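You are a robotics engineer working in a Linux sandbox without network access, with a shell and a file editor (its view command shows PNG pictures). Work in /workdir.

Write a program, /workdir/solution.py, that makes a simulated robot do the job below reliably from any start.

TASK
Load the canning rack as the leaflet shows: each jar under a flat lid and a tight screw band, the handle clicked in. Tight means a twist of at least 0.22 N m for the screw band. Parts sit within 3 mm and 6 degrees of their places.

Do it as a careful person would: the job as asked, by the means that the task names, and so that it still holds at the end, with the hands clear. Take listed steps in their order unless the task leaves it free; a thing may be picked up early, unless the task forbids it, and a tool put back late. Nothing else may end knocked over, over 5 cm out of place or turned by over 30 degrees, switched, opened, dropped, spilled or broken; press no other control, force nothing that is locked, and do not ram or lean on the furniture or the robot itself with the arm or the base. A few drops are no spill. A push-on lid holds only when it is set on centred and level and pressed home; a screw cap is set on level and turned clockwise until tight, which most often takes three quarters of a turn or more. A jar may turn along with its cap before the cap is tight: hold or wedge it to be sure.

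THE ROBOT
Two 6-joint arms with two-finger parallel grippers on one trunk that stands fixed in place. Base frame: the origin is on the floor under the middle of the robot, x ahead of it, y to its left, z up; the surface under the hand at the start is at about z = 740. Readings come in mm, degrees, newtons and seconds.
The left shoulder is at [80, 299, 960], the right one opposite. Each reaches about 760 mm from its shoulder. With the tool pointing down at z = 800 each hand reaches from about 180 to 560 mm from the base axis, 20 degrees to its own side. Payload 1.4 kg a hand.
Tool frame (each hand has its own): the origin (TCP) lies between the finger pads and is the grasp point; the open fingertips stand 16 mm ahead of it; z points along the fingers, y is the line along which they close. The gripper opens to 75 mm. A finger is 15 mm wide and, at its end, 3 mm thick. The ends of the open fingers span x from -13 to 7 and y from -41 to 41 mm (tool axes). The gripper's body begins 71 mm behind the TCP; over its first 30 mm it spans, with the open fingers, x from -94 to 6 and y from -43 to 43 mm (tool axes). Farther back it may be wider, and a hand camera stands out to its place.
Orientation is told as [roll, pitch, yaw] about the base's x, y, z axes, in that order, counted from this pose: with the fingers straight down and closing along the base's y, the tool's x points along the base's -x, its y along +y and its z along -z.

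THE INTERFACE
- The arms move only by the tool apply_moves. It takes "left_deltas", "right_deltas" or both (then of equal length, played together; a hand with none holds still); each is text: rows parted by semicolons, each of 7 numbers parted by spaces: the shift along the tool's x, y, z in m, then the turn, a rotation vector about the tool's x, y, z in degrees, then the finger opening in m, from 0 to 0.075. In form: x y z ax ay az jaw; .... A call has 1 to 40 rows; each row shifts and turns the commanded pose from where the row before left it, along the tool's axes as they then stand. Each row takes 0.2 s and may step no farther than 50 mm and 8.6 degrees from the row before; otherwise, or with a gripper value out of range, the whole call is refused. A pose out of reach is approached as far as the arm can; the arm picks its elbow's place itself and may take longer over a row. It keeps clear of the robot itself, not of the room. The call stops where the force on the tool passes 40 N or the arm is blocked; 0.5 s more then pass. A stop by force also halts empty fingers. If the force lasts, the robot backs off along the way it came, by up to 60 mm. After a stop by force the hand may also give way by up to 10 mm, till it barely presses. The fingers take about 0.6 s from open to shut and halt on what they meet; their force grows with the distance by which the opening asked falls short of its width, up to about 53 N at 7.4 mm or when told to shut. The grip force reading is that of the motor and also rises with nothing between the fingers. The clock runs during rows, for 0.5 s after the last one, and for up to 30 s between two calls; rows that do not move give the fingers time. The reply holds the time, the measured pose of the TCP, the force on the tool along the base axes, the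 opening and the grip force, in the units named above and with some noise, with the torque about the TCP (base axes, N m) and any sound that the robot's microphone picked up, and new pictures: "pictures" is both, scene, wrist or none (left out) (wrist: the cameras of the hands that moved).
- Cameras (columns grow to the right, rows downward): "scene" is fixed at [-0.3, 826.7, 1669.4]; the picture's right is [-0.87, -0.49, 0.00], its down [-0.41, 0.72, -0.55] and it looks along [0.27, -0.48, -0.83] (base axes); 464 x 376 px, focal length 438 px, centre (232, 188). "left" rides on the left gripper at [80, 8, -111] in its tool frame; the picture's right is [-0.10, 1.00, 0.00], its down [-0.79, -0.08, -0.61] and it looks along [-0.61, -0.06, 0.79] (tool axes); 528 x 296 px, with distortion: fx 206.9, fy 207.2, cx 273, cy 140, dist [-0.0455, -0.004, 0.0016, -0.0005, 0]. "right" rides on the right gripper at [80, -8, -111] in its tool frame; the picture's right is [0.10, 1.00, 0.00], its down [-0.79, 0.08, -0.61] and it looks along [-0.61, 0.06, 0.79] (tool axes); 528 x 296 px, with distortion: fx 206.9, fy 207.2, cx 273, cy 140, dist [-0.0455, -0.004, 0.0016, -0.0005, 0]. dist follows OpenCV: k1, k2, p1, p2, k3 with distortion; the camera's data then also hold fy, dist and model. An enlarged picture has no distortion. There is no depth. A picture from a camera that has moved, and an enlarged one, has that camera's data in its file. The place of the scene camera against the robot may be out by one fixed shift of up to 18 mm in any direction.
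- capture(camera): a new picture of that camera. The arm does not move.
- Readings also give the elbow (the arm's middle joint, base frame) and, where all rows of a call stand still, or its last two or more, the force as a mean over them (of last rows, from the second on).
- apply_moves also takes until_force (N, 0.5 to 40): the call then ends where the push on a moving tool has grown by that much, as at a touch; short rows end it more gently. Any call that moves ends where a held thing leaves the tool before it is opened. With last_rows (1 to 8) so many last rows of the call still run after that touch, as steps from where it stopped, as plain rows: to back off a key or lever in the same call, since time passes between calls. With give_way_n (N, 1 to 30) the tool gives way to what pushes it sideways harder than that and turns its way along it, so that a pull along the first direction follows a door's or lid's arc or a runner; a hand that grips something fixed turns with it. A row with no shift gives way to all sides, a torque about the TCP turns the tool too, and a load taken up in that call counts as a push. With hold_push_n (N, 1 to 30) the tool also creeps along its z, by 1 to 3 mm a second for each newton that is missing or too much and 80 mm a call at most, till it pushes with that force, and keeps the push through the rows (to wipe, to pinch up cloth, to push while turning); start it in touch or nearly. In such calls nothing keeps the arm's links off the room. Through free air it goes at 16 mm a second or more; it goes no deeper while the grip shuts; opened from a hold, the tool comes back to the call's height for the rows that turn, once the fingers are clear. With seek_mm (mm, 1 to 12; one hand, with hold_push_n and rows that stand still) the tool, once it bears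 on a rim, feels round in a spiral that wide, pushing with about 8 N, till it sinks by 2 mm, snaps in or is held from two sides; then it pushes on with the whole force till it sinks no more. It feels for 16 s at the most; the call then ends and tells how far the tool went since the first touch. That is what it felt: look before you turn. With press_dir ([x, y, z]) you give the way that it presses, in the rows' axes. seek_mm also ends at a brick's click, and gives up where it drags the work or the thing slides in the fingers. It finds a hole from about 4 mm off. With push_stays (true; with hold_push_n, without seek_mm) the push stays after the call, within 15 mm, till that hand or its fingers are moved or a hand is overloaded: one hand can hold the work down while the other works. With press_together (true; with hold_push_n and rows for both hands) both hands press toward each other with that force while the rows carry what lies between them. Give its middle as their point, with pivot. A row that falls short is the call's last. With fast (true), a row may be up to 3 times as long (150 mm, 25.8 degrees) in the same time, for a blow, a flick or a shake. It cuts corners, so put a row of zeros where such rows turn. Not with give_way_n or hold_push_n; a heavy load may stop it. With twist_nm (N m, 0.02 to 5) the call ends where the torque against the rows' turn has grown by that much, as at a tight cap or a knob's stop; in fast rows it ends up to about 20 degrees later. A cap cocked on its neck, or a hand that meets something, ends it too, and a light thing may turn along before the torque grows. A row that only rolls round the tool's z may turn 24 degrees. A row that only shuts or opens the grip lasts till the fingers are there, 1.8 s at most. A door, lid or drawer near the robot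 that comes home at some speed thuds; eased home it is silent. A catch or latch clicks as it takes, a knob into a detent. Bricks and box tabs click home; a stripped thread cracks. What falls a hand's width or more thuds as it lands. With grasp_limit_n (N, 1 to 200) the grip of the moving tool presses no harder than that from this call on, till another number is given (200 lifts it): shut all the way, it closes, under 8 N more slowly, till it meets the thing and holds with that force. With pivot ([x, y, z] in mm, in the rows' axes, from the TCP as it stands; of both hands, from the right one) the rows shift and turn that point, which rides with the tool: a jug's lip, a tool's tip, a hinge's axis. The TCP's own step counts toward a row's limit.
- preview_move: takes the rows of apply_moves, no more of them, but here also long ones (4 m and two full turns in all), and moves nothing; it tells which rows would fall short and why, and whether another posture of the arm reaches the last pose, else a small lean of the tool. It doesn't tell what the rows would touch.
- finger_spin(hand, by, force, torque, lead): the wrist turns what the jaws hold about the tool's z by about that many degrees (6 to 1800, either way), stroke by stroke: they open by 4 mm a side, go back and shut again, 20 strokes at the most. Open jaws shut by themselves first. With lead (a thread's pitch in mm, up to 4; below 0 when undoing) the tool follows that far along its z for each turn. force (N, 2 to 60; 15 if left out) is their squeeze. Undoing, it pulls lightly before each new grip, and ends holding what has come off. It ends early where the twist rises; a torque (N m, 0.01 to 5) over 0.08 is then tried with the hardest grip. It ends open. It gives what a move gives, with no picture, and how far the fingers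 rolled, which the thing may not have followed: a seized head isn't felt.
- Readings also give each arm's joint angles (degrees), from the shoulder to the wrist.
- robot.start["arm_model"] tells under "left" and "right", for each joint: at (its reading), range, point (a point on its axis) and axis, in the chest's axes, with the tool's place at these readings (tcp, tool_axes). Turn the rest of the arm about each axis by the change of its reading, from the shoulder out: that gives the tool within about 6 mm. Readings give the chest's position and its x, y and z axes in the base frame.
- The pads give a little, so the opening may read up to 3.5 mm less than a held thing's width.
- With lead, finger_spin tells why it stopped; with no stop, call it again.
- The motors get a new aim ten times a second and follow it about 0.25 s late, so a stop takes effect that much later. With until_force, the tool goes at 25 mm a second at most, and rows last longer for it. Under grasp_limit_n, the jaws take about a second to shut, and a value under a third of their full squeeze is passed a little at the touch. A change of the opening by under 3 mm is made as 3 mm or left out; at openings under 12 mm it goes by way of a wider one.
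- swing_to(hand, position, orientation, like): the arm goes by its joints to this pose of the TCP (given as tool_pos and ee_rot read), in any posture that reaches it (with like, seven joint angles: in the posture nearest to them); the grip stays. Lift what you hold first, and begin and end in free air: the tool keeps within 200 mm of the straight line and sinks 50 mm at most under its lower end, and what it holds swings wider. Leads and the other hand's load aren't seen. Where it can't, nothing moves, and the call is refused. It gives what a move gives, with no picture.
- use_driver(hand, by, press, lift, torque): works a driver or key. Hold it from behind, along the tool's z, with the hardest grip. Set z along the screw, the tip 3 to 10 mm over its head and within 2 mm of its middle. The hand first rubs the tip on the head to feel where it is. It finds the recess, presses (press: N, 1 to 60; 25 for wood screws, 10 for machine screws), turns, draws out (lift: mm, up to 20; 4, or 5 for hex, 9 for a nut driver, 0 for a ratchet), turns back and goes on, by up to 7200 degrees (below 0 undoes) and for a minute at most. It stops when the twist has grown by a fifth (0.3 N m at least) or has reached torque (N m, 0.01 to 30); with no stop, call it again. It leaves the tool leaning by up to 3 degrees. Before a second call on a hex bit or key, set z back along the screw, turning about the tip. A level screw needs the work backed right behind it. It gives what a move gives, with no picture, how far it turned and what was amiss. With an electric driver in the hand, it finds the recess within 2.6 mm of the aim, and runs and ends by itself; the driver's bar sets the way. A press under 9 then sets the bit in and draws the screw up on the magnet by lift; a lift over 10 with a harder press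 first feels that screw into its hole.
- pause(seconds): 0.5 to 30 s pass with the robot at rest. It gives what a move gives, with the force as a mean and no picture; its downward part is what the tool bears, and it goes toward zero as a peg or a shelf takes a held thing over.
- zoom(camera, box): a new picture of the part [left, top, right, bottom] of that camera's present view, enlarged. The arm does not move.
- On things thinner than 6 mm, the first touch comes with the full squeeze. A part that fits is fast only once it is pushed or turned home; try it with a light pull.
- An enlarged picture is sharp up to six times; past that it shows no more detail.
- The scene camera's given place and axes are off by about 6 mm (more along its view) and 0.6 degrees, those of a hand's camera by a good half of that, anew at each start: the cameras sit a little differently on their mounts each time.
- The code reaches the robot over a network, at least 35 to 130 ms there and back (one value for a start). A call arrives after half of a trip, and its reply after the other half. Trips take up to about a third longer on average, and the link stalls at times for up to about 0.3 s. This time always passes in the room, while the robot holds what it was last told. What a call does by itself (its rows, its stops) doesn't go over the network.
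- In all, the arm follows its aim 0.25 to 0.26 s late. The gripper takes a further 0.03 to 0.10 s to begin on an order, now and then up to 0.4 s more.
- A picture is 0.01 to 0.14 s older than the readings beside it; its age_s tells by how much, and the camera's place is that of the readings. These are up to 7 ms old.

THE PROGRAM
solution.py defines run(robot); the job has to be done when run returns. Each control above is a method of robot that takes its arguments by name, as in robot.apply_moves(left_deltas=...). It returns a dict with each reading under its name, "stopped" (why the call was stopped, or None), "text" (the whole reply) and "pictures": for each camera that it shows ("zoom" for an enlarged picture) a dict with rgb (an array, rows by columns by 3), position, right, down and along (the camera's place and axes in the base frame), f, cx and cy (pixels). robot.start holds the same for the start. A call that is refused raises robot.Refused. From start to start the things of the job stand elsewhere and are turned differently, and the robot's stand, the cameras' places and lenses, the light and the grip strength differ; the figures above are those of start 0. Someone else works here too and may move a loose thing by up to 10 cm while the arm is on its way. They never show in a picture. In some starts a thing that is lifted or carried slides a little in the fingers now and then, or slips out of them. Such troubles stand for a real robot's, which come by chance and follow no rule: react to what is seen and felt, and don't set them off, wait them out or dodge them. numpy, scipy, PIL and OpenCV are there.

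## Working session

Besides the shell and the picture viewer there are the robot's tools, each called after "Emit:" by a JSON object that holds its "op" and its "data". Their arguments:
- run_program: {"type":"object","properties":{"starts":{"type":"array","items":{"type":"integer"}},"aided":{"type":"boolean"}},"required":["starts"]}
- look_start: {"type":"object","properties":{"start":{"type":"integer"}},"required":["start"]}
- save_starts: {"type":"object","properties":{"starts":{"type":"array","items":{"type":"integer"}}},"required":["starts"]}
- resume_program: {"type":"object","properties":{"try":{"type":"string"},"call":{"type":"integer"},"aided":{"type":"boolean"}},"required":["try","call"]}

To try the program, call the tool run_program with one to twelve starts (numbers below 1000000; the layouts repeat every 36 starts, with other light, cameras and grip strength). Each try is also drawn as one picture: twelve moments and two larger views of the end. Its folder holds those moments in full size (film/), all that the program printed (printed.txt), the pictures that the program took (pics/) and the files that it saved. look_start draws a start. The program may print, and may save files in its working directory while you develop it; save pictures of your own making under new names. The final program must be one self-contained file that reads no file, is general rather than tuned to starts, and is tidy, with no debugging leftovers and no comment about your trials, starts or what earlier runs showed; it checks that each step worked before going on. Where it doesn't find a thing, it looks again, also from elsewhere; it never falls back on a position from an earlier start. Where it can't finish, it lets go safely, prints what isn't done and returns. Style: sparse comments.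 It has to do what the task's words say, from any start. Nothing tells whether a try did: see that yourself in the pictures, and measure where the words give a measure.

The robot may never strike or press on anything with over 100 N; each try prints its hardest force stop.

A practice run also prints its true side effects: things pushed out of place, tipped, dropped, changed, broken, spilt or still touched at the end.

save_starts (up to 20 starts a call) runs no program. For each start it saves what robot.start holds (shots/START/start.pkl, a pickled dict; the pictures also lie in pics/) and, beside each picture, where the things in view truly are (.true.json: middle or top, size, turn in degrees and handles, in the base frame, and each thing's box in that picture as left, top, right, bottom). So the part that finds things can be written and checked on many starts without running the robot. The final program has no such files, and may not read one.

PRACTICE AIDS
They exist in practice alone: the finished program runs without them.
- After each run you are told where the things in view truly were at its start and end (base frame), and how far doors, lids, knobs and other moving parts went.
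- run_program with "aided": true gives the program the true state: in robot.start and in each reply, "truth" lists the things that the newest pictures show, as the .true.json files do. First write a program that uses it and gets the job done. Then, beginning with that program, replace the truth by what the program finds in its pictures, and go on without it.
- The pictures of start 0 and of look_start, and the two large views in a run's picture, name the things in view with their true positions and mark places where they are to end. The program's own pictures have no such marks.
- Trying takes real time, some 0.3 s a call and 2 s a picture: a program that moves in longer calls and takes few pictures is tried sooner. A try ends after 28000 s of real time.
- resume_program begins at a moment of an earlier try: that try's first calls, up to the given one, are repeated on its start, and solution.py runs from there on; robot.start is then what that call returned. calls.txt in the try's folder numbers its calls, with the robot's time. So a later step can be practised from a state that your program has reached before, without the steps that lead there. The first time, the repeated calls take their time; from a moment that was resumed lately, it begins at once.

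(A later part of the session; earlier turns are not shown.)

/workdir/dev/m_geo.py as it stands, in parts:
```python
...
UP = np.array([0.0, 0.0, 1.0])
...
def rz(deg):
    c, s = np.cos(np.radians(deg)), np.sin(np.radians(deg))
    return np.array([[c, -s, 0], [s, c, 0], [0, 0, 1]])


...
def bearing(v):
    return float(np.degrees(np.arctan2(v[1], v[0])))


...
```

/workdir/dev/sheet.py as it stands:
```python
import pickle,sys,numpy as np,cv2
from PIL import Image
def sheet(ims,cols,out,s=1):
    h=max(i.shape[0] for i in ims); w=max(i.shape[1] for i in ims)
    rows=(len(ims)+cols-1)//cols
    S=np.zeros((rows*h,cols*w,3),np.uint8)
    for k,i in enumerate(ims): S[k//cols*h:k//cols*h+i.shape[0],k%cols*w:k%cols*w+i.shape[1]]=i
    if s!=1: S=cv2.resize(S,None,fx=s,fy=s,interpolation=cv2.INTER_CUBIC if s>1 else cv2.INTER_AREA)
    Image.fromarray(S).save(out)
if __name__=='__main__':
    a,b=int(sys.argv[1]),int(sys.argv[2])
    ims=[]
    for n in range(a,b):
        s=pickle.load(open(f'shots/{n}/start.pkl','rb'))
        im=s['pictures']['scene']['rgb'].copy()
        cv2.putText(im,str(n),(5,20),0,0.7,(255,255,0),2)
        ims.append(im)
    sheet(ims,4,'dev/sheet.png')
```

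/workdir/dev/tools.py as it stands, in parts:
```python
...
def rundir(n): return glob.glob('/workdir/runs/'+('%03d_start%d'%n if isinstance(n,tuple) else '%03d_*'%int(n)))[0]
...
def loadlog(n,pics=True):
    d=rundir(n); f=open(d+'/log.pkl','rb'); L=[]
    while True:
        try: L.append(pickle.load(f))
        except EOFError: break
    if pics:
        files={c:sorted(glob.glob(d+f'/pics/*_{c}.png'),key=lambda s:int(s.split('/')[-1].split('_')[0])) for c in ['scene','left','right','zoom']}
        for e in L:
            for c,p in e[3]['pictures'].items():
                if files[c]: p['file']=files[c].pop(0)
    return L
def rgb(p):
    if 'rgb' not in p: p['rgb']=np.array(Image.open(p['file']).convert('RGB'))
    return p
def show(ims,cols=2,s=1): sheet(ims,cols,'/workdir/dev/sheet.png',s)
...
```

Emit:
{"op": "run_program", "data": {"starts": [0,1,2,4,6,7,9,12,13,17], "aided": true}}

```text
start 0: the program ran to its end; ended at 1133 s after 744 calls; force stops 0; side effects: none; picture: runs/021_start0/film.png
truly, at the start (base frame, mm): canning rack middle [404.0, 290.0, 759.0], turned -88.0 degrees; filled jelly jar middle [262.0, 701.0, 787.0], turned 49.0 degrees; flat jar lid middle [268.0, 80.0, 770.0], turned 180.0 degrees; filled jelly jar middle [273.0, 593.0, 787.0], turned -125.0 degrees; flat jar lid middle [268.0, -10.0, 770.0], turned 180.0 degrees; filled jelly jar middle [295.0, 499.0, 787.0], turned -10.0 degrees; flat jar lid middle [268.0, -100.0, 770.0], turned 180.0 degrees; filled jelly jar middle [403.0, 739.0, 787.0], turned 65.0 degrees; flat jar lid middle [352.0, 80.0, 770.0], turned 180.0 degrees; filled jelly jar middle [418.0, 625.0, 787.0], turned -91.0 degrees; flat jar lid middle [352.0, -10.0, 770.0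], turned 180.0 degrees; filled jelly jar middle [380.0, 511.0, 787.0], turned 75.0 degrees; flat jar lid middle [352.0, -100.0, 770.0], turned 180.0 degrees; screw band middle [436.0, 80.0, 757.0], turned -180.0 degrees; screw band middle [357.0, 28.0, 757.0], turned 122.0 degrees; screw band middle [393.0, -95.0, 757.0], turned -131.0 degrees
truly, at the end (base frame, mm): canning rack middle [404.0, 290.0, 759.0], turned -88.0 degrees; filled jelly jar middle [408.0, 207.0, 784.0], turned -13.0 degrees; flat jar lid middle [330.0, 330.0, 821.0], turned -127.0 degrees; filled jelly jar middle [333.0, 246.0, 784.0], turned 169.0 degrees; filled jelly jar middle [330.0, 330.0, 784.0], turned -47.0 degrees; filled jelly jar middle [477.0, 251.0, 784.0], turned -65.0 degrees; flat jar lid middle [333.0, 246.0, 821.0], turned -140.0 degrees; flat jar lid middle [409.0, 207.0, 821.0], turned -117.0 degrees; screw band middle [553.0, 339.0, 747.0], turned -14.0 degrees; screw band middle [423.0, 203.0, 822.0], turned 96.0 degrees; screw band middle [554.0, 252.0, 747.0], turned 158.0 degrees; screw band middle [620.0, -89.0, 747.0], turned -122.0 degrees; rack handle middle [499.0, 521.0, 832.0], turned -176.0 degrees; green jar cloth middle [325.0, -262.0, 755.0], its own corners [[301.0, -248.0, 741.0], [300.0, -356.0, 771.0], [378.0, -348.0, 741.0], [405.0, -201.0, 741.0]], 40% lying open; jar board middle [378.0, 601.0, 757.0], turned -85.0 degrees; checked tea towel middle [576.0, -277.0, 765.0], its own corners [[591.0, -210.0, 741.0], [470.0, -237.0, 741.0], [524.0, -338.0, 741.0], [601.0, -230.0, 777.0]], 21% lying open
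Not done, as the lying jar is out of reach. Still left: 1 jars to load, 1 lids to set on, 4 bands to screw tight, the handle to click in.

start 1: the program ran to its end; ended at 868 s after 578 calls; force stops 0; side effects: none; picture: runs/021_start1/film.png
truly, at the start (base frame, mm): canning rack middle [455.0, 254.0, 759.0], turned -99.0 degrees; filled jelly jar middle [301.0, 676.0, 787.0], turned 50.0 degrees; flat jar lid middle [318.0, 30.0, 770.0], turned 180.0 degrees; filled jelly jar middle [340.0, 550.0, 787.0], turned -130.0 degrees; flat jar lid middle [318.0, -60.0, 770.0], turned 180.0 degrees; filled jelly jar middle [340.0, 460.0, 787.0], turned -80.0 degrees; flat jar lid middle [318.0, -150.0, 770.0], turned 180.0 degrees; filled jelly jar middle [484.0, 743.0, 767.0], turned 178.0 degrees; flat jar lid middle [402.0, 30.0, 770.0], turned 180.0 degrees; filled jelly jar middle [430.0, 602.0, 787.0], turned 75.0 degrees; flat jar lid middle [402.0, -60.0, 770.0], turned 180.0 degrees; filled jelly jar middle [440.0, 460.0, 787.0], turned 70.0 degrees; flat jar lid middle [402.0, -150.0, 770.0], turned 180.0 degrees; screw band middle [609.0, 38.0, 757.0], turned 146.0 degrees; screw band middle [500.0, 51.0, 757.0], turned -27.0 degrees; screw band middle [488.0, -166.0, 757.0], turned -33.0 degrees
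truly, at the end (base frame, mm): canning rack middle [455.0, 254.0, 759.0], turned -99.0 degrees; filled jelly jar middle [519.0, 201.0, 784.0], turned -14.0 degrees; flat jar lid middle [375.0, 223.0, 821.0], turned -154.0 degrees; filled jelly jar middle [442.0, 171.0, 784.0], turned 169.0 degrees; flat jar lid middle [442.0, 170.0, 821.0], turned -146.0 degrees; filled jelly jar middle [388.0, 307.0, 784.0], turned -109.0 degrees; flat jar lid middle [520.0, 201.0, 821.0], turned -73.0 degrees; filled jelly jar middle [375.0, 222.0, 784.0], turned 30.0 degrees; flat jar lid middle [387.0, 307.0, 821.0], turned -141.0 degrees; filled jelly jar middle [533.0, 283.0, 784.0], turned 39.0 degrees; flat jar lid middle [466.0, 337.0, 821.0], turned -128.0 degrees; filled jelly jar middle [467.0, 338.0, 784.0], turned 52.0 degrees; flat jar lid middle [534.0, 283.0, 821.0], turned -123.0 degrees; screw band middle [610.0, 38.0, 757.0], turned 146.0 degrees; screw band middle [500.0, 51.0, 757.0], turned -27.0 degrees; screw band middle [450.0, -111.0, 757.0], turned -31.0 degrees
Not done, as the lying jar is out of reach. Still left: 1 jars to load, 1 lids to set on, 6 bands to screw tight, the handle to click in.

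start 2: the program ran to its end; ended at 856 s after 576 calls; force stops 0; side effects: none; picture: runs/021_start2/film.png
truly, at the start (base frame, mm): canning rack middle [579.0, 256.0, 759.0], turned 96.0 degrees; filled jelly jar middle [380.0, 559.0, 787.0], turned -67.0 degrees; flat jar lid middle [368.0, 30.0, 770.0], turned 180.0 degrees; filled jelly jar middle [509.0, 549.0, 787.0], turned -74.0 degrees; flat jar lid middle [368.0, -60.0, 770.0], turned 180.0 degrees; filled jelly jar middle [383.0, 461.0, 787.0], turned -80.0 degrees; flat jar lid middle [368.0, -150.0, 770.0], turned 180.0 degrees; filled jelly jar middle [559.0, 662.0, 787.0], turned -119.0 degrees; flat jar lid middle [452.0, 30.0, 770.0], turned 180.0 degrees; filled jelly jar middle [454.0, 639.0, 787.0], turned 2.0 degrees; flat jar lid middle [452.0, -60.0, 770.0], turned 180.0 degrees; filled jelly jar middle [520.0, 446.0, 787.0], turned -121.0 degrees; flat jar lid middle [452.0, -150.0, 770.0], turned 180.0 degrees; screw band middle [412.0, 36.0, 757.0], turned 41.0 degrees; screw band middle [516.0, -29.0, 757.0], turned -95.0 degrees; screw band middle [407.0, -143.0, 757.0], turned 140.0 degrees
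truly, at the end (base frame, mm): canning rack middle [579.0, 256.0, 759.0], turned 96.0 degrees; filled jelly jar middle [512.0, 206.0, 784.0], turned -117.0 degrees; flat jar lid middle [572.0, 341.0, 821.0], turned -164.0 degrees; filled jelly jar middle [589.0, 172.0, 784.0], turned -119.0 degrees; flat jar lid middle [512.0, 206.0, 821.0], turned -141.0 degrees; filled jelly jar middle [502.0, 291.0, 784.0], turned -109.0 degrees; flat jar lid middle [503.0, 291.0, 821.0], turned -169.0 degrees; filled jelly jar middle [658.0, 223.0, 784.0], turned -164.0 degrees; flat jar lid middle [590.0, 165.0, 823.0], turned -160.0 degrees; filled jelly jar middle [649.0, 307.0, 784.0], turned -38.0 degrees; flat jar lid middle [649.0, 306.0, 821.0], turned -137.0 degrees; filled jelly jar middle [571.0, 340.0, 784.0], turned 167.0 degrees; flat jar lid middle [667.0, 222.0, 823.0], turned -143.0 degrees; screw band middle [412.0, 36.0, 757.0], turned 41.0 degrees; screw band middle [516.0, -29.0, 757.0], turned -95.0 degrees; screw band middle [407.0, -143.0, 757.0], turned 140.0 degrees
Not done, as the lying jar is out of reach. Still left: 1 jars to load, 1 lids to set on, 6 bands to screw tight, the handle to click in.

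start 4: the program ran to its end; ended at 1395 s after 812 calls; force stops 0; side effects: none; picture: runs/021_start4/film.png
truly, at the start (base frame, mm): canning rack middle [415.0, 196.0, 759.0], turned -81.0 degrees; filled jelly jar middle [315.0, 696.0, 767.0], turned 4.0 degrees; flat jar lid middle [318.0, -20.0, 770.0], turned 180.0 degrees; filled jelly jar middle [349.0, 505.0, 787.0], turned -129.0 degrees; flat jar lid middle [318.0, -110.0, 770.0], turned 180.0 degrees; filled jelly jar middle [349.0, 396.0, 787.0], turned 150.0 degrees; flat jar lid middle [318.0, -200.0, 770.0], turned 180.0 degrees; filled jelly jar middle [481.0, 610.0, 787.0], turned -18.0 degrees; flat jar lid middle [402.0, -20.0, 770.0], turned 180.0 degrees; filled jelly jar middle [449.0, 506.0, 787.0], turned 21.0 degrees; flat jar lid middle [402.0, -110.0, 770.0], turned 180.0 degrees; filled jelly jar middle [450.0, 416.0, 787.0], turned 71.0 degrees; flat jar lid middle [402.0, -200.0, 770.0], turned 180.0 degrees; screw band middle [490.0, -2.0, 757.0], turned -53.0 degrees; screw band middle [456.0, -94.0, 757.0], turned 103.0 degrees; screw band middle [471.0, -205.0, 757.0], turned -7.0 degrees
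truly, at the end (base frame, mm): canning rack middle [415.0, 196.0, 759.0], turned -81.0 degrees; filled jelly jar middle [336.0, 224.0, 784.0], turned 161.0 degrees; flat jar lid middle [348.0, 140.0, 821.0], turned -158.0 degrees; filled jelly jar middle [402.0, 278.0, 784.0], turned -169.0 degrees; flat jar lid middle [428.0, 110.0, 821.0], turned -150.0 degrees; filled jelly jar middle [348.0, 140.0, 784.0], turned 104.0 degrees; flat jar lid middle [329.0, -152.0, 752.0], turned -83.0 degrees; filled jelly jar middle [495.0, 164.0, 784.0], turned -71.0 degrees; flat jar lid middle [402.0, 279.0, 821.0], turned -143.0 degrees; filled jelly jar middle [480.0, 248.0, 784.0], turned -14.0 degrees; flat jar lid middle [481.0, 249.0, 821.0], turned -149.0 degrees; filled jelly jar middle [428.0, 110.0, 784.0], turned 27.0 degrees; flat jar lid middle [495.0, 163.0, 821.0], turned -147.0 degrees; screw band middle [490.0, -2.0, 757.0], turned -53.0 degrees; screw band middle [456.0, -94.0, 757.0], turned 103.0 degrees; screw band middle [471.0, -205.0, 757.0], turned -7.0 degrees
Not done, as no lid could be brought within reach. Still left: 1 lids to set on, 6 bands to screw tight, the handle to click in.

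start 6: the program ran to its end; ended at 1051 s after 692 calls; force stops 0; side effects: none; picture: runs/021_start6/film.png
truly, at the start (base frame, mm): canning rack middle [476.0, 185.0, 759.0], turned -98.0 degrees; filled jelly jar middle [298.0, 604.0, 787.0], turned -38.0 degrees; flat jar lid middle [318.0, -20.0, 770.0], turned 180.0 degrees; filled jelly jar middle [331.0, 497.0, 787.0], turned -132.0 degrees; flat jar lid middle [318.0, -110.0, 770.0], turned 180.0 degrees; filled jelly jar middle [300.0, 394.0, 787.0], turned 84.0 degrees; flat jar lid middle [318.0, -200.0, 770.0], turned 180.0 degrees; filled jelly jar middle [471.0, 621.0, 787.0], turned -55.0 degrees; flat jar lid middle [402.0, -20.0, 770.0], turned 180.0 degrees; filled jelly jar middle [431.0, 493.0, 787.0], turned 18.0 degrees; flat jar lid middle [402.0, -110.0, 770.0], turned 180.0 degrees; filled jelly jar middle [427.0, 403.0, 787.0], turned 68.0 degrees; flat jar lid middle [402.0, -200.0, 770.0], turned 180.0 degrees; screw band middle [550.0, -11.0, 757.0], turned 14.0 degrees; screw band middle [443.0, -114.0, 757.0], turned -59.0 degrees; screw band middle [486.0, -200.0, 757.0], turned 180.0 degrees
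truly, at the end (base frame, mm): canning rack middle [476.0, 185.0, 759.0], turned -98.0 degrees; filled jelly jar middle [463.0, 102.0, 784.0], turned -122.0 degrees; flat jar lid middle [397.0, 155.0, 821.0], turned -156.0 degrees; filled jelly jar middle [397.0, 155.0, 784.0], turned 164.0 degrees; flat jar lid middle [462.0, 102.0, 821.0], turned -154.0 degrees; filled jelly jar middle [410.0, 237.0, 784.0], turned 52.0 degrees; flat jar lid middle [410.0, 238.0, 821.0], turned -128.0 degrees; filled jelly jar middle [541.0, 134.0, 784.0], turned -180.0 degrees; flat jar lid middle [486.0, 254.0, 823.0], turned -158.0 degrees; filled jelly jar middle [553.0, 217.0, 784.0], turned -26.0 degrees; flat jar lid middle [553.0, 216.0, 821.0], turned -37.0 degrees; filled jelly jar middle [487.0, 269.0, 784.0], turned 41.0 degrees; flat jar lid middle [541.0, 134.0, 821.0], turned 166.0 degrees; screw band middle [550.0, -11.0, 757.0], turned 14.0 degrees; screw band middle [443.0, -114.0, 757.0], turned -59.0 degrees; screw band middle [541.0, 134.0, 818.0], turned -172.0 degrees
Not done, as the lying jar is out of reach. Still left: 1 jars to load, 1 lids to set on, 5 bands to screw tight, the handle to click in.

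start 7: the program ran to its end; ended at 801 s after 542 calls; force stops 0; side effects: none; picture: runs/021_start7/film.png
truly, at the start (base frame, mm): canning rack middle [531.0, 248.0, 759.0], turned 7.0 degrees; filled jelly jar middle [340.0, 646.0, 787.0], turned 35.0 degrees; flat jar lid middle [368.0, 30.0, 770.0], turned 180.0 degrees; filled jelly jar middle [354.0, 547.0, 787.0], turned 80.0 degrees; flat jar lid middle [368.0, -60.0, 770.0], turned 180.0 degrees; filled jelly jar middle [578.0, 674.0, 787.0], turned -116.0 degrees; flat jar lid middle [368.0, -150.0, 770.0], turned 180.0 degrees; filled jelly jar middle [440.0, 683.0, 787.0], turned -59.0 degrees; flat jar lid middle [452.0, 30.0, 770.0], turned 180.0 degrees; filled jelly jar middle [394.0, 451.0, 787.0], turned -154.0 degrees; flat jar lid middle [452.0, -60.0, 770.0], turned 180.0 degrees; filled jelly jar middle [484.0, 537.0, 787.0], turned -119.0 degrees; flat jar lid middle [452.0, -150.0, 770.0], turned 180.0 degrees; screw band middle [546.0, 13.0, 757.0], turned 80.0 degrees; screw band middle [551.0, -107.0, 757.0], turned 7.0 degrees; screw band middle [458.0, -98.0, 757.0], turned 31.0 degrees
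truly, at the end (base frame, mm): canning rack middle [531.0, 248.0, 759.0], turned 7.0 degrees; filled jelly jar middle [497.0, 168.0, 784.0], turned -32.0 degrees; flat jar lid middle [446.0, 238.0, 821.0], turned -149.0 degrees; filled jelly jar middle [479.0, 317.0, 784.0], turned 42.0 degrees; flat jar lid middle [480.0, 316.0, 821.0], turned -128.0 degrees; filled jelly jar middle [613.0, 258.0, 784.0], turned -156.0 degrees; flat jar lid middle [582.0, 181.0, 821.0], turned -138.0 degrees; filled jelly jar middle [581.0, 181.0, 784.0], turned -117.0 degrees; flat jar lid middle [497.0, 169.0, 821.0], turned -73.0 degrees; filled jelly jar middle [446.0, 238.0, 784.0], turned 172.0 degrees; flat jar lid middle [566.0, 327.0, 821.0], turned -135.0 degrees; filled jelly jar middle [565.0, 327.0, 784.0], turned -131.0 degrees; flat jar lid middle [614.0, 258.0, 821.0], turned -118.0 degrees; screw band middle [546.0, 13.0, 757.0], turned 80.0 degrees; screw band middle [621.0, 257.0, 824.0], turned 49.0 degrees; screw band middle [458.0, -98.0, 757.0], turned 31.0 degrees
Not done, as the lying jar is out of reach. Still left: 1 jars to load, 1 lids to set on, 6 bands to screw tight, the handle to click in.

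start 9: the program ran to its end; ended at 689 s after 467 calls; force stops 0; side effects: none; picture: runs/021_start9/film.png
truly, at the start (base frame, mm): canning rack middle [435.0, 257.0, 759.0], turned 88.0 degrees; filled jelly jar middle [362.0, 687.0, 787.0], turned -71.0 degrees; flat jar lid middle [312.0, 36.0, 770.0], turned 176.0 degrees; filled jelly jar middle [324.0, 588.0, 787.0], turned 58.0 degrees; flat jar lid middle [306.0, -54.0, 770.0], turned 176.0 degrees; filled jelly jar middle [327.0, 456.0, 787.0], turned 58.0 degrees; flat jar lid middle [301.0, -144.0, 770.0], turned 176.0 degrees; filled jelly jar middle [514.0, 659.0, 787.0], turned 54.0 degrees; flat jar lid middle [396.0, 30.0, 770.0], turned 176.0 degrees; filled jelly jar middle [506.0, 549.0, 787.0], turned 19.0 degrees; flat jar lid middle [390.0, -60.0, 770.0], turned 176.0 degrees; filled jelly jar middle [440.0, 460.0, 787.0], turned 70.0 degrees; flat jar lid middle [384.0, -149.0, 770.0], turned 176.0 degrees; screw band middle [480.0, 25.0, 757.0], turned 176.0 degrees; screw band middle [474.0, -65.0, 757.0], turned 176.0 degrees; screw band middle [342.0, -145.0, 757.0], turned 173.0 degrees
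truly, at the end (base frame, mm): canning rack middle [435.0, 257.0, 759.0], turned 88.0 degrees; filled jelly jar middle [510.0, 299.0, 784.0], turned -124.0 degrees; flat jar lid middle [364.0, 302.0, 821.0], turned -138.0 degrees; filled jelly jar middle [437.0, 343.0, 784.0], turned 16.0 degrees; flat jar lid middle [437.0, 343.0, 821.0], turned -122.0 degrees; filled jelly jar middle [361.0, 215.0, 784.0], turned 13.0 degrees; flat jar lid middle [510.0, 298.0, 821.0], turned -155.0 degrees; filled jelly jar middle [509.0, 212.0, 784.0], turned 5.0 degrees; flat jar lid middle [360.0, 215.0, 821.0], turned -161.0 degrees; filled jelly jar middle [363.0, 301.0, 784.0], turned -10.0 degrees; flat jar lid middle [431.0, 171.0, 821.0], turned -155.0 degrees; filled jelly jar middle [432.0, 171.0, 784.0], turned 28.0 degrees; flat jar lid middle [509.0, 212.0, 821.0], turned -156.0 degrees; screw band middle [480.0, 25.0, 757.0], turned 176.0 degrees; screw band middle [474.0, -65.0, 757.0], turned 176.0 degrees; screw band middle [342.0, -145.0, 757.0], turned 173.0 degrees
Not done, as the fingers missed the band. Still left: 6 bands to screw tight, the handle to click in.

start 12: the program ran to its end; ended at 335 s after 221 calls; force stops 0; side effects: none; picture: runs/021_start12/film.png
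truly, at the start (base frame, mm): canning rack middle [470.0, 189.0, 759.0], turned -168.0 degrees; filled jelly jar middle [394.0, 623.0, 787.0], turned -178.0 degrees; flat jar lid middle [368.0, -20.0, 770.0], turned 180.0 degrees; filled jelly jar middle [393.0, 499.0, 787.0], turned -127.0 degrees; flat jar lid middle [368.0, -110.0, 770.0], turned 180.0 degrees; filled jelly jar middle [398.0, 410.0, 787.0], turned -77.0 degrees; flat jar lid middle [368.0, -200.0, 770.0], turned 180.0 degrees; filled jelly jar middle [487.0, 595.0, 787.0], turned -27.0 degrees; flat jar lid middle [452.0, -20.0, 770.0], turned 180.0 degrees; filled jelly jar middle [520.0, 507.0, 787.0], turned 93.0 degrees; flat jar lid middle [452.0, -110.0, 770.0], turned 180.0 degrees; filled jelly jar middle [498.0, 416.0, 787.0], turned 73.0 degrees; flat jar lid middle [452.0, -200.0, 770.0], turned 180.0 degrees; screw band middle [509.0, -7.0, 757.0], turned 106.0 degrees; screw band middle [612.0, -3.0, 757.0], turned 76.0 degrees; screw band middle [517.0, -169.0, 757.0], turned 175.0 degrees
truly, at the end (base frame, mm): canning rack middle [470.0, 189.0, 759.0], turned -168.0 degrees; filled jelly jar middle [496.0, 272.0, 784.0], turned 131.0 degrees; flat jar lid middle [368.0, -20.0, 770.0], turned 180.0 degrees; filled jelly jar middle [415.0, 252.0, 784.0], turned -166.0 degrees; flat jar lid middle [368.0, -110.0, 770.0], turned 180.0 degrees; filled jelly jar middle [386.0, 172.0, 784.0], turned -125.0 degrees; flat jar lid middle [368.0, -200.0, 770.0], turned 180.0 degrees; filled jelly jar middle [492.0, 200.0, 795.0], turned -147.0 degrees; flat jar lid middle [452.0, -20.0, 770.0], turned 180.0 degrees; filled jelly jar middle [527.0, 124.0, 784.0], turned 52.0 degrees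; flat jar lid middle [452.0, -110.0, 770.0], turned 180.0 degrees; filled jelly jar middle [446.0, 107.0, 784.0], turned 31.0 degrees; flat jar lid middle [550.0, 280.0, 749.0], turned 126.0 degrees; screw band middle [509.0, -7.0, 757.0], turned 106.0 degrees; screw band middle [612.0, -3.0, 757.0], turned 76.0 degrees; screw band middle [517.0, -169.0, 757.0], turned 175.0 degrees
Not done, as no room to put the lid down. Still left: 6 lids to set on, 6 bands to screw tight, the handle to click in.

start 13: the program ran to its end; ended at 823 s after 549 calls; force stops 0; side effects: none; picture: runs/021_start13/film.png
truly, at the start (base frame, mm): canning rack middle [343.0, 194.0, 759.0], turned 165.0 degrees; filled jelly jar middle [261.0, 614.0, 787.0], turned -80.0 degrees; flat jar lid middle [268.0, -20.0, 770.0], turned 180.0 degrees; filled jelly jar middle [263.0, 503.0, 787.0], turned 156.0 degrees; flat jar lid middle [268.0, -110.0, 770.0], turned 180.0 degrees; filled jelly jar middle [306.0, 413.0, 787.0], turned -78.0 degrees; flat jar lid middle [268.0, -200.0, 770.0], turned 180.0 degrees; filled jelly jar middle [369.0, 593.0, 787.0], turned 128.0 degrees; flat jar lid middle [352.0, -20.0, 770.0], turned 180.0 degrees; filled jelly jar middle [403.0, 507.0, 787.0], turned 22.0 degrees; flat jar lid middle [352.0, -110.0, 770.0], turned 180.0 degrees; filled jelly jar middle [406.0, 417.0, 787.0], turned 72.0 degrees; flat jar lid middle [352.0, -200.0, 770.0], turned 180.0 degrees; screw band middle [276.0, -154.0, 757.0], turned 117.0 degrees; screw band middle [411.0, -132.0, 757.0], turned -26.0 degrees; screw band middle [401.0, -18.0, 757.0], turned 12.0 degrees
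truly, at the end (base frame, mm): canning rack middle [343.0, 194.0, 759.0], turned 165.0 degrees; filled jelly jar middle [405.0, 254.0, 784.0], turned -146.0 degrees; flat jar lid middle [321.0, 275.0, 821.0], turned -128.0 degrees; filled jelly jar middle [321.0, 275.0, 784.0], turned 106.0 degrees; flat jar lid middle [406.0, 254.0, 821.0], turned -125.0 degrees; flat jar lid middle [258.0, 216.0, 821.0], turned -106.0 degrees; filled jelly jar middle [424.0, 171.0, 784.0], turned 66.0 degrees; flat jar lid middle [282.0, 134.0, 821.0], turned -178.0 degrees; filled jelly jar middle [363.0, 111.0, 784.0], turned -36.0 degrees; flat jar lid middle [363.0, 112.0, 821.0], turned -151.0 degrees; filled jelly jar middle [281.0, 134.0, 784.0], turned 22.0 degrees; flat jar lid middle [425.0, 171.0, 821.0], turned -139.0 degrees; screw band middle [276.0, -154.0, 757.0], turned 117.0 degrees; screw band middle [411.0, -132.0, 757.0], turned -26.0 degrees; screw band middle [401.0, -18.0, 757.0], turned 12.0 degrees; screw band middle [574.0, -40.0, 754.0], turned -90.0 degrees
Not done, as the lying jar is out of reach. Still left: 1 jars to load, 1 lids to set on, 6 bands to screw tight, the handle to click in.

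start 17: the program ran to its end; ended at 842 s after 552 calls; force stops 0; side effects: none; picture: runs/021_start17/film.png
truly, at the start (base frame, mm): canning rack middle [385.0, 292.0, 759.0], turned -79.0 degrees; filled jelly jar middle [290.0, 690.0, 787.0], turned 180.0 degrees; flat jar lid middle [244.0, 80.0, 770.0], turned 180.0 degrees; filled jelly jar middle [290.0, 600.0, 787.0], turned -130.0 degrees; flat jar lid middle [244.0, -10.0, 770.0], turned 180.0 degrees; filled jelly jar middle [298.0, 491.0, 787.0], turned 119.0 degrees; flat jar lid middle [244.0, -100.0, 770.0], turned 180.0 degrees; filled jelly jar middle [377.0, 723.0, 787.0], turned 174.0 degrees; flat jar lid middle [328.0, 80.0, 770.0], turned 180.0 degrees; filled jelly jar middle [451.0, 577.0, 787.0], turned -21.0 degrees; flat jar lid middle [328.0, -10.0, 770.0], turned 180.0 degrees; filled jelly jar middle [410.0, 486.0, 787.0], turned 73.0 degrees; flat jar lid middle [328.0, -100.0, 770.0], turned 180.0 degrees; screw band middle [403.0, 99.0, 757.0], turned -9.0 degrees; screw band middle [375.0, -95.0, 757.0], turned 129.0 degrees; screw band middle [255.0, -54.0, 757.0], turned -2.0 degrees
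truly, at the end (base frame, mm): canning rack middle [385.0, 292.0, 759.0], turned -79.0 degrees; filled jelly jar middle [402.0, 209.0, 784.0], turned 126.0 degrees; flat jar lid middle [320.0, 236.0, 821.0], turned -144.0 degrees; filled jelly jar middle [320.0, 236.0, 784.0], turned 164.0 degrees; flat jar lid middle [401.0, 209.0, 821.0], turned -136.0 degrees; filled jelly jar middle [303.0, 319.0, 784.0], turned 91.0 degrees; flat jar lid middle [304.0, 319.0, 821.0], turned -109.0 degrees; filled jelly jar middle [467.0, 265.0, 784.0], turned 115.0 degrees; flat jar lid middle [368.0, 375.0, 821.0], turned -127.0 degrees; filled jelly jar middle [449.0, 349.0, 784.0], turned -49.0 degrees; flat jar lid middle [448.0, 349.0, 821.0], turned -123.0 degrees; filled jelly jar middle [367.0, 374.0, 784.0], turned 74.0 degrees; flat jar lid middle [468.0, 265.0, 821.0], turned -175.0 degrees; screw band middle [403.0, 99.0, 757.0], turned -9.0 degrees; screw band middle [375.0, -95.0, 757.0], turned 129.0 degrees; screw band middle [255.0, -54.0, 757.0], turned -2.0 degrees
Not done, as the lying jar is out of reach. Still left: 1 jars to load, 1 lids to set on, 6 bands to screw tight, the handle to click in.
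```

```bash
cd /workdir/runs; for s in 0 1 2 4 6 7 9 12 13 17; do echo "--- $s"; grep -E "TROUBLE|review|!!" 021_start$s/notes.txt | cut -c1-130 | awk '{k=$3$4$5$6$7; if (c[k]++<2) print}' | head -8; done
```

```text
--- 0
322 487s TROUBLE the fingers missed the band
340 514s TROUBLE the fingers missed the band
353 538s review 5 3 2
353 538s TROUBLE the band does not show on its jar
460 689s review 0 3 2
460 689s TROUBLE the band does not show on its jar
564 848s review 4 3 0
662 997s TROUBLE the lying jar is out of reach
--- 1
264 399s TROUBLE the lid sat askew on its jar
386 !! apply_moves None ['left hand out of reach, approached as far as the arm can: row 1 (row 1: the arm is stretched; short by 1
388 571s TROUBLE the fingers missed the band
419 616s review 0 3 0
419 616s TROUBLE the band does not show on its jar
475 684s TROUBLE the lying jar is out of reach
495 719s TROUBLE the lying jar is out of reach
--- 2
261 388s TROUBLE the fingers missed the lid
382 !! apply_moves None ["left hand out of reach, approached as far as the arm can: row 1 (row 1: the arm can't take that pose fro
389 578s review 5 3 3
389 578s TROUBLE the band does not show on its jar
400 594s review 5 3 3
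400 594s TROUBLE the band does not show on its jar
453 675s review 5 3 0
553 814s TROUBLE the lying jar is out of reach
--- 4
203 312s TROUBLE the fingers missed the lid
216 327s TROUBLE the fingers missed the lid
417 630s TROUBLE no lid could be brought within reach
473 740s TROUBLE no lid could be brought within reach
--- 6
189 291s TROUBLE the fingers missed the lid
218 330s TROUBLE the lid sat askew on its jar
259 382s TROUBLE the lid sat askew on its jar
513 753s review 0 3 0
513 753s TROUBLE the band does not show on its jar
569 823s TROUBLE the lying jar is out of reach
589 860s TROUBLE the lying jar is out of reach
--- 7
263 382s TROUBLE the lid sat askew on its jar
350 497s TROUBLE the band sat askew on its jar
363 520s review 0 3 0
363 520s TROUBLE the band does not show on its jar
419 586s TROUBLE the lying jar is out of reach
439 620s TROUBLE the lying jar is out of reach
--- 9
321 473s review 5 3 3
321 473s TROUBLE the band does not show on its jar
334 496s review 5 3 2
334 496s TROUBLE the band does not show on its jar
367 538s TROUBLE the fingers missed the band
382 561s TROUBLE the fingers missed the band
--- 12
189 295s TROUBLE the lid sat askew on its jar
205 313s TROUBLE the rack is not to be seen
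207 316s TROUBLE no room to put the lid down
209 318s TROUBLE no room to put the lid down
219 330s TROUBLE in <lambda> no room to put the lid down
220 !! apply_moves None ['heard: thud, thud']
--- 13
330 470s review 5 3 0
330 470s TROUBLE the band does not show on its jar
426 603s TROUBLE the lying jar is out of reach
446 638s TROUBLE the lying jar is out of reach
--- 17
93 !! apply_moves stopped in row 4 (left hand): the held thing left the tool; the commanded pose is now the measured one ['stopped
94 145s TROUBLE the left arm stopped: stopped in row 4 (left hand): the held thing left the tool; the commanded pose is now the me
171 !! apply_moves stopped in row 4 (left hand): the held thing left the tool; the commanded pose is now the measured one ['stoppe
172 256s TROUBLE the left arm stopped: stopped in row 4 (left hand): the held thing left the tool; the commanded pose is now the m
353 520s review 5 3 0
353 520s TROUBLE the band does not show on its jar
429 624s TROUBLE the lying jar is out of reach
449 659s TROUBLE the lying jar is out of reach
```

```bash
cd /workdir/runs; for s in 0 1 6 7 13 17 2; do echo "--- $s"; grep -v -E "travel|scan|cal |track" 021_start$s/notes.txt | grep -B2 -A7 -E " hook " | cut -c1-110 | grep -v -E "==|strokes|^--" | head -10; done
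```

```text
--- 0
301 461s hold [2.4 0.0 12.3] [4.8 0.1 9.1] 0.88 [-0.17 0.36 0.00]
301 461s target lid [483.3 252.0 820.5] [2.8 2.0 -2.2] 0.98 [-0.23 -0.15 0.00]
307 470s hook 1.00 19.94 [2.0 1.4 2.7]
308 471s   drawn [1.8 0.9 1.8]
309 473s   level [1.6 0.3 3.1]
311 475s   wiggled [1.8 0.7 3.0]
314 477s locate band [459.7 257.3 840.4] 0.63 2.57 True
317 480s locate band [458.0 257.1 849.9] 0.71 2.88 True
317 480s pick left band [458.0 257.1 849.9] (2.70 -6.10 10)
321 486s at [-1.37 -0.69 -0.95]
--- 1
399 588s hold [-2.8 -0.0 8.3] [-3.7 -0.0 8.2] 0.91 [0.19 0.02 -0.00]
399 588s target lid [535.8 282.7 821.7] [-2.1 2.7 -1.3] 0.89 [0.32 -0.07 0.00]
403 594s hook 1.00 37.81 [0.35 -0.32 1.25]
404 595s   drawn [3.4 -0.1 1.0]
405 597s   level [3.3 0.1 2.2]
407 599s   wiggled [4.1 0.4 1.9]
410 601s locate band [553.6 281.6 822.7] 0.41 15.68 False
419 616s review 0 3 0
419 616s TROUBLE the band does not show on its jar
--- 6
426 625s hold [-4.8 0.0 7.5] [-5.9 0.0 8.1] 0.97 [-0.00 0.41 -0.00]
426 625s target lid [543.1 134.0 822.7] [-1.05 1.45 -0.36] 0.97 [-0.13 0.28 0.00]
431 632s hook 1.00 42.73 [-0.33 -0.00 0.93]
432 633s   drawn [-3.3 0.7 -2.9]
433 635s   level [-3.5 -1.0 -5.6]
435 637s   wiggled [-3.6 -1.4 -5.8]
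438 639s locate band [541.0 132.2 830.2] 0.89 0.26 True
438 639s   rests [-2.1 -1.8 7.5]
440 642s locate band [542.8 130.5 830.6] 0.96 0.18 True
493 723s hold [-5.3 -0.0 8.0] [-5.9 -0.0 7.8] 1.10 [0.10 0.46 -0.00]
--- 7
332 476s hold [-4.5 0.0 7.7] [-4.4 0.0 7.7] 0.93 [-0.63 0.35 0.00]
332 476s target lid [614.4 252.9 822.6] [-1.8 -4.1 -0.9] 0.99 [-0.18 0.12 0.00]
338 484s hook 1.00 36.96 [0.58 0.00 0.99]
339 486s   drawn [3.8 1.6 0.3]
340 487s   level [2.3 0.0 1.5]
342 489s   wiggled [3.0 1.0 1.2]
345 491s locate band [591.1 256.5 830.3] 0.60 5.59 True
348 495s locate band [594.3 259.3 837.9] 0.51 4.05 False
350 497s TROUBLE the band sat askew on its jar
--- 13
309 441s hold [-4.3 -0.0 8.5] [-4.6 0.1 8.9] 0.92 [-0.9 1.6 0.0]
309 441s target lid [427.2 168.6 822.6] [1.26 -0.57 -0.75] 1.00 [0.36 -0.30 0.00]
314 447s hook 1.00 41.03 [0.1 -1.8 1.4]
315 448s   drawn [0.44 0.16 0.03]
316 450s   level [1.0 0.0 1.5]
318 452s   wiggled [3.0 -1.7 1.4]
321 454s locate band [403.6 184.3 832.5] 0.66 1.72 False
330 470s review 5 3 0
330 470s TROUBLE the band does not show on its jar
--- 17
332 491s hold [1.1 -0.0 8.4] [0.6 -0.1 8.9] 0.96 [-0.19 -0.05 -0.00]
332 491s target lid [469.5 263.4 821.1] [1.9 -0.4 -2.6] 0.97 [-0.03 -0.12 0.00]
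337 498s hook 1.00 34.34 [0.8 -0.8 2.0]
338 499s   drawn [1.8 0.3 1.1]
339 501s   level [1.9 -0.3 2.5]
341 503s   wiggled [5.5 -0.9 2.5]
344 505s locate band [462.4 268.0 827.3] 0.55 11.61 False
353 520s review 5 3 0
353 520s TROUBLE the band does not show on its jar
--- 2
368 552s hold [-2.7 -0.0 6.7] [-3.2 -0.1 6.1] 0.99 [0.48 -0.46 -0.00]
368 552s target lid [658.7 221.7 822.3] [1.12 0.68 -1.15] 0.99 [0.04 -0.39 0.00]
376 562s hook -1.00 33.31 [-1.2 1.1 1.7]
377 564s   drawn [-0.73 0.76 -0.60]
378 565s   level [-8.3 0.7 -2.3]
380 568s   wiggled [-8.5 0.1 -2.1]
382 !! apply_moves None ["left hand out of reach, approached as far as the arm can: row 1 (row 1: the arm can'
384 571s locate band [631.2 229.2 837.4] 0.44 2.88 False
389 578s review 5 3 3
389 578s TROUBLE the band does not show on its jar
```

```bash
cd /workdir/dev; python3 - <<'E'
from tools import *
ims=[]
for s,ns in ((0,(301,314,317)),(1,(399,410,415)),(7,(332,345,348)),(13,(309,321,326)),(17,(332,344,349))):
    L=loadlog((21,s))
    for n in ns:
        while not L[n][3]['pictures']: n+=1
        im=rgb(list(L[n][3]['pictures'].values())[0])['rgb'].copy(); cv2.putText(im,f'{s}:{n}',(4,16),0,.55,(0,255,255),2); ims.append(im)
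show(ims,3,0.8)
E
```

```text
(no output)
```

View /workdir/dev/sheet.png

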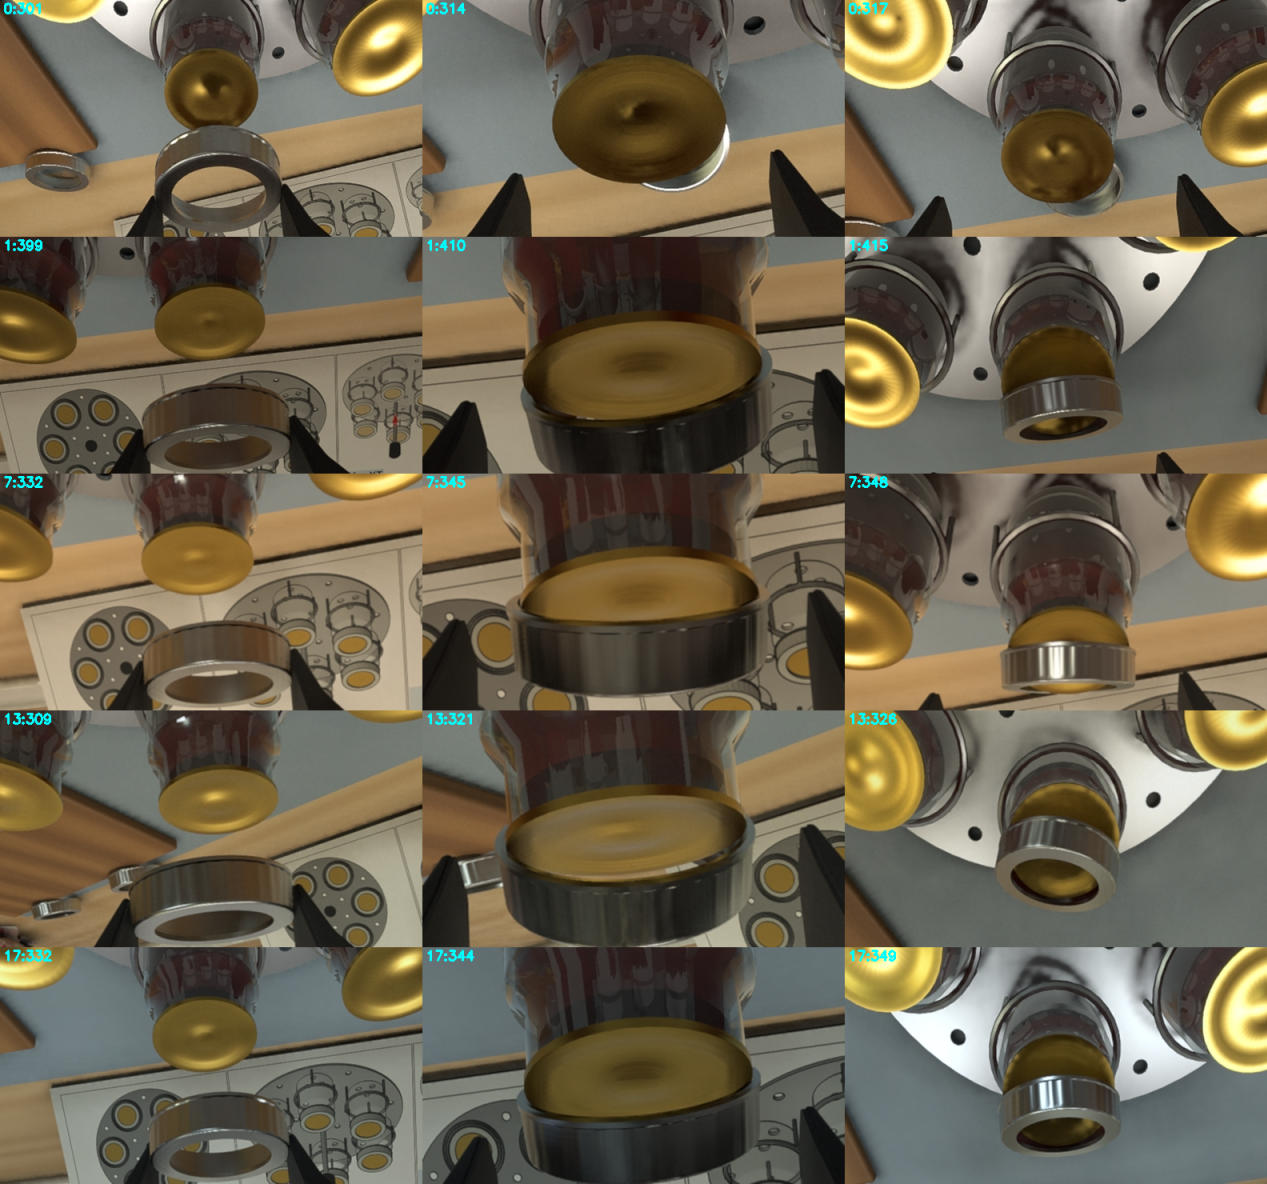

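```bash
cd /workdir/dev; cat > rel.py <<'E'
from tools import *
exec(open('m_geo.py').read()); exec(open('m_vis.py').read())
import re
def vecs(l): return [np.array(x.split(),float) for x in re.findall(r'\[(.*?)\]',l)]
NAME={'jar':'jelly','lid':'flat','band':'band'}; HALF={'jar':37,'lid':2.4,'band':7}
def samples(run,starts):
  for s in starts:
    L=loadlog((run,s)); N=open(rundir((run,s))+'/notes.txt').read().splitlines()
    for i,l in enumerate(N):
        if ' target ' in l and ' hold ' in N[i-1]:
            n=int(l.split()[0]); below=l.split()[3]; held={'jar':'lid','lid':'band'}[below]; e=L[n][3]; p,ax=e['note']['pose']
            c=vecs(l)[0]; h0,h=[p+ax@v for v in vecs(N[i-1])[:2]]
            def true(kind,near):
                T=[np.array(t['centre'])+HALF[kind]*UP for t in e.get('truth') or [] if NAME[kind] in t['name']]
                T=[t for t in T if np.linalg.norm(t-near)<15]; return T[0] if T else None
            yield dict(s=s,n=n,below=below,held=held,c=c,h=h,h0=h0,tc=true(below,c),th=true(held,h),pic=e['pictures']['zoom'],cam=e['note']['camera'],p=p,ax=ax,width=e['note']['width'],tilt=np.degrees(np.arccos(-ax[2,2])),R=rz(bearing(ax[:,1])-90))
if __name__=='__main__':
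  S=[d for d in samples(21,(0,1,2,4,6,7,9,12,13,17)) if d['tc'] is not None and d['th'] is not None]
  for below in ('jar','lid'):
    print(below)
    rows=np.array([np.r_[d['s'],d['tilt'],(d['c']-d['tc'])@d['R'],(d['h']-d['th'])@d['R'],((d['c']-d['h'])-(d['tc']-d['th']))@d['R'],((d['c']-d['h0'])-(d['tc']-d['th']))@d['R']] for d in S if d['below']==below])
    rows=rows[np.argsort(rows[:,1])]
    if below=='lid': print(rows.round(1))
    for lo,hi in ((-20,14),(14,27),(27,50)):
        r=rows[(rows[:,1]>lo)&(rows[:,1]<=hi)]
        if len(r): print(lo,hi,len(r),'\n  mean',r[:,2:].mean(0).round(1),'\n  sd  ',r[:,2:].std(0).round(1))
E
python3 rel.py
```

```text
jar
-20 14 42 
  mean [ 2.2 -0.5 -2.9  2.3 -0.6 -1.8 -0.1  0.1 -1.1  0.5 -0.1 -1.8] 
  sd   [1.  1.4 0.9 1.  1.3 0.7 0.6 0.5 0.7 0.7 0.5 1.1]
14 27 8 
  mean [ 1.6 -1.  -2.3  1.3 -0.8 -1.1  0.3 -0.2 -1.3  0.2 -0.4 -1.4] 
  sd   [0.6 1.7 0.6 0.4 1.7 0.4 0.3 0.3 0.6 0.8 0.3 1.1]
27 50 8 
  mean [ 1.8  0.1 -1.5  2.9  0.  -1.  -1.1  0.  -0.5 -0.5 -0.2 -0.6] 
  sd   [1.6 1.9 1.1 2.2 1.9 0.7 1.7 0.3 0.5 1.1 0.3 1. ]
lid
[[ 0.   9.2  1.5  0.7 -2.  -1.   0.7  0.6  2.5 -0.1 -2.6  0.6 -0.1 -1.8]
 [ 0.   9.9  1.7  0.5 -2.7 -0.6  0.7  0.1  2.3 -0.2 -2.8  1.4 -0.2 -6.5]
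 [ 0.  10.4  2.2  0.3 -1.7  0.5  0.8  0.2  1.7 -0.5 -1.9 -0.1 -0.5 -1.5]
 [ 7.  36.7  1.8 -5.  -0.8  0.7 -5.1  0.   1.1  0.2 -0.8  1.   0.2 -0.9]
 [ 6.  42.4  1.9 -0.9 -0.7  1.5 -0.5  0.4  0.4 -0.4 -1.1  1.6 -0.4 -0.8]]
-20 14 3 
  mean [ 1.8  0.5 -2.1 -0.4  0.8  0.3  2.1 -0.2 -2.4  0.6 -0.2 -3.2] 
  sd   [0.3 0.1 0.4 0.6 0.  0.2 0.3 0.2 0.4 0.6 0.2 2.3]
27 50 2 
  mean [ 1.8 -2.9 -0.7  1.1 -2.8  0.2  0.7 -0.1 -1.   1.3 -0.1 -0.9] 
  sd   [0.1 2.  0.1 0.4 2.3 0.2 0.3 0.3 0.1 0.3 0.3 0. ]
```

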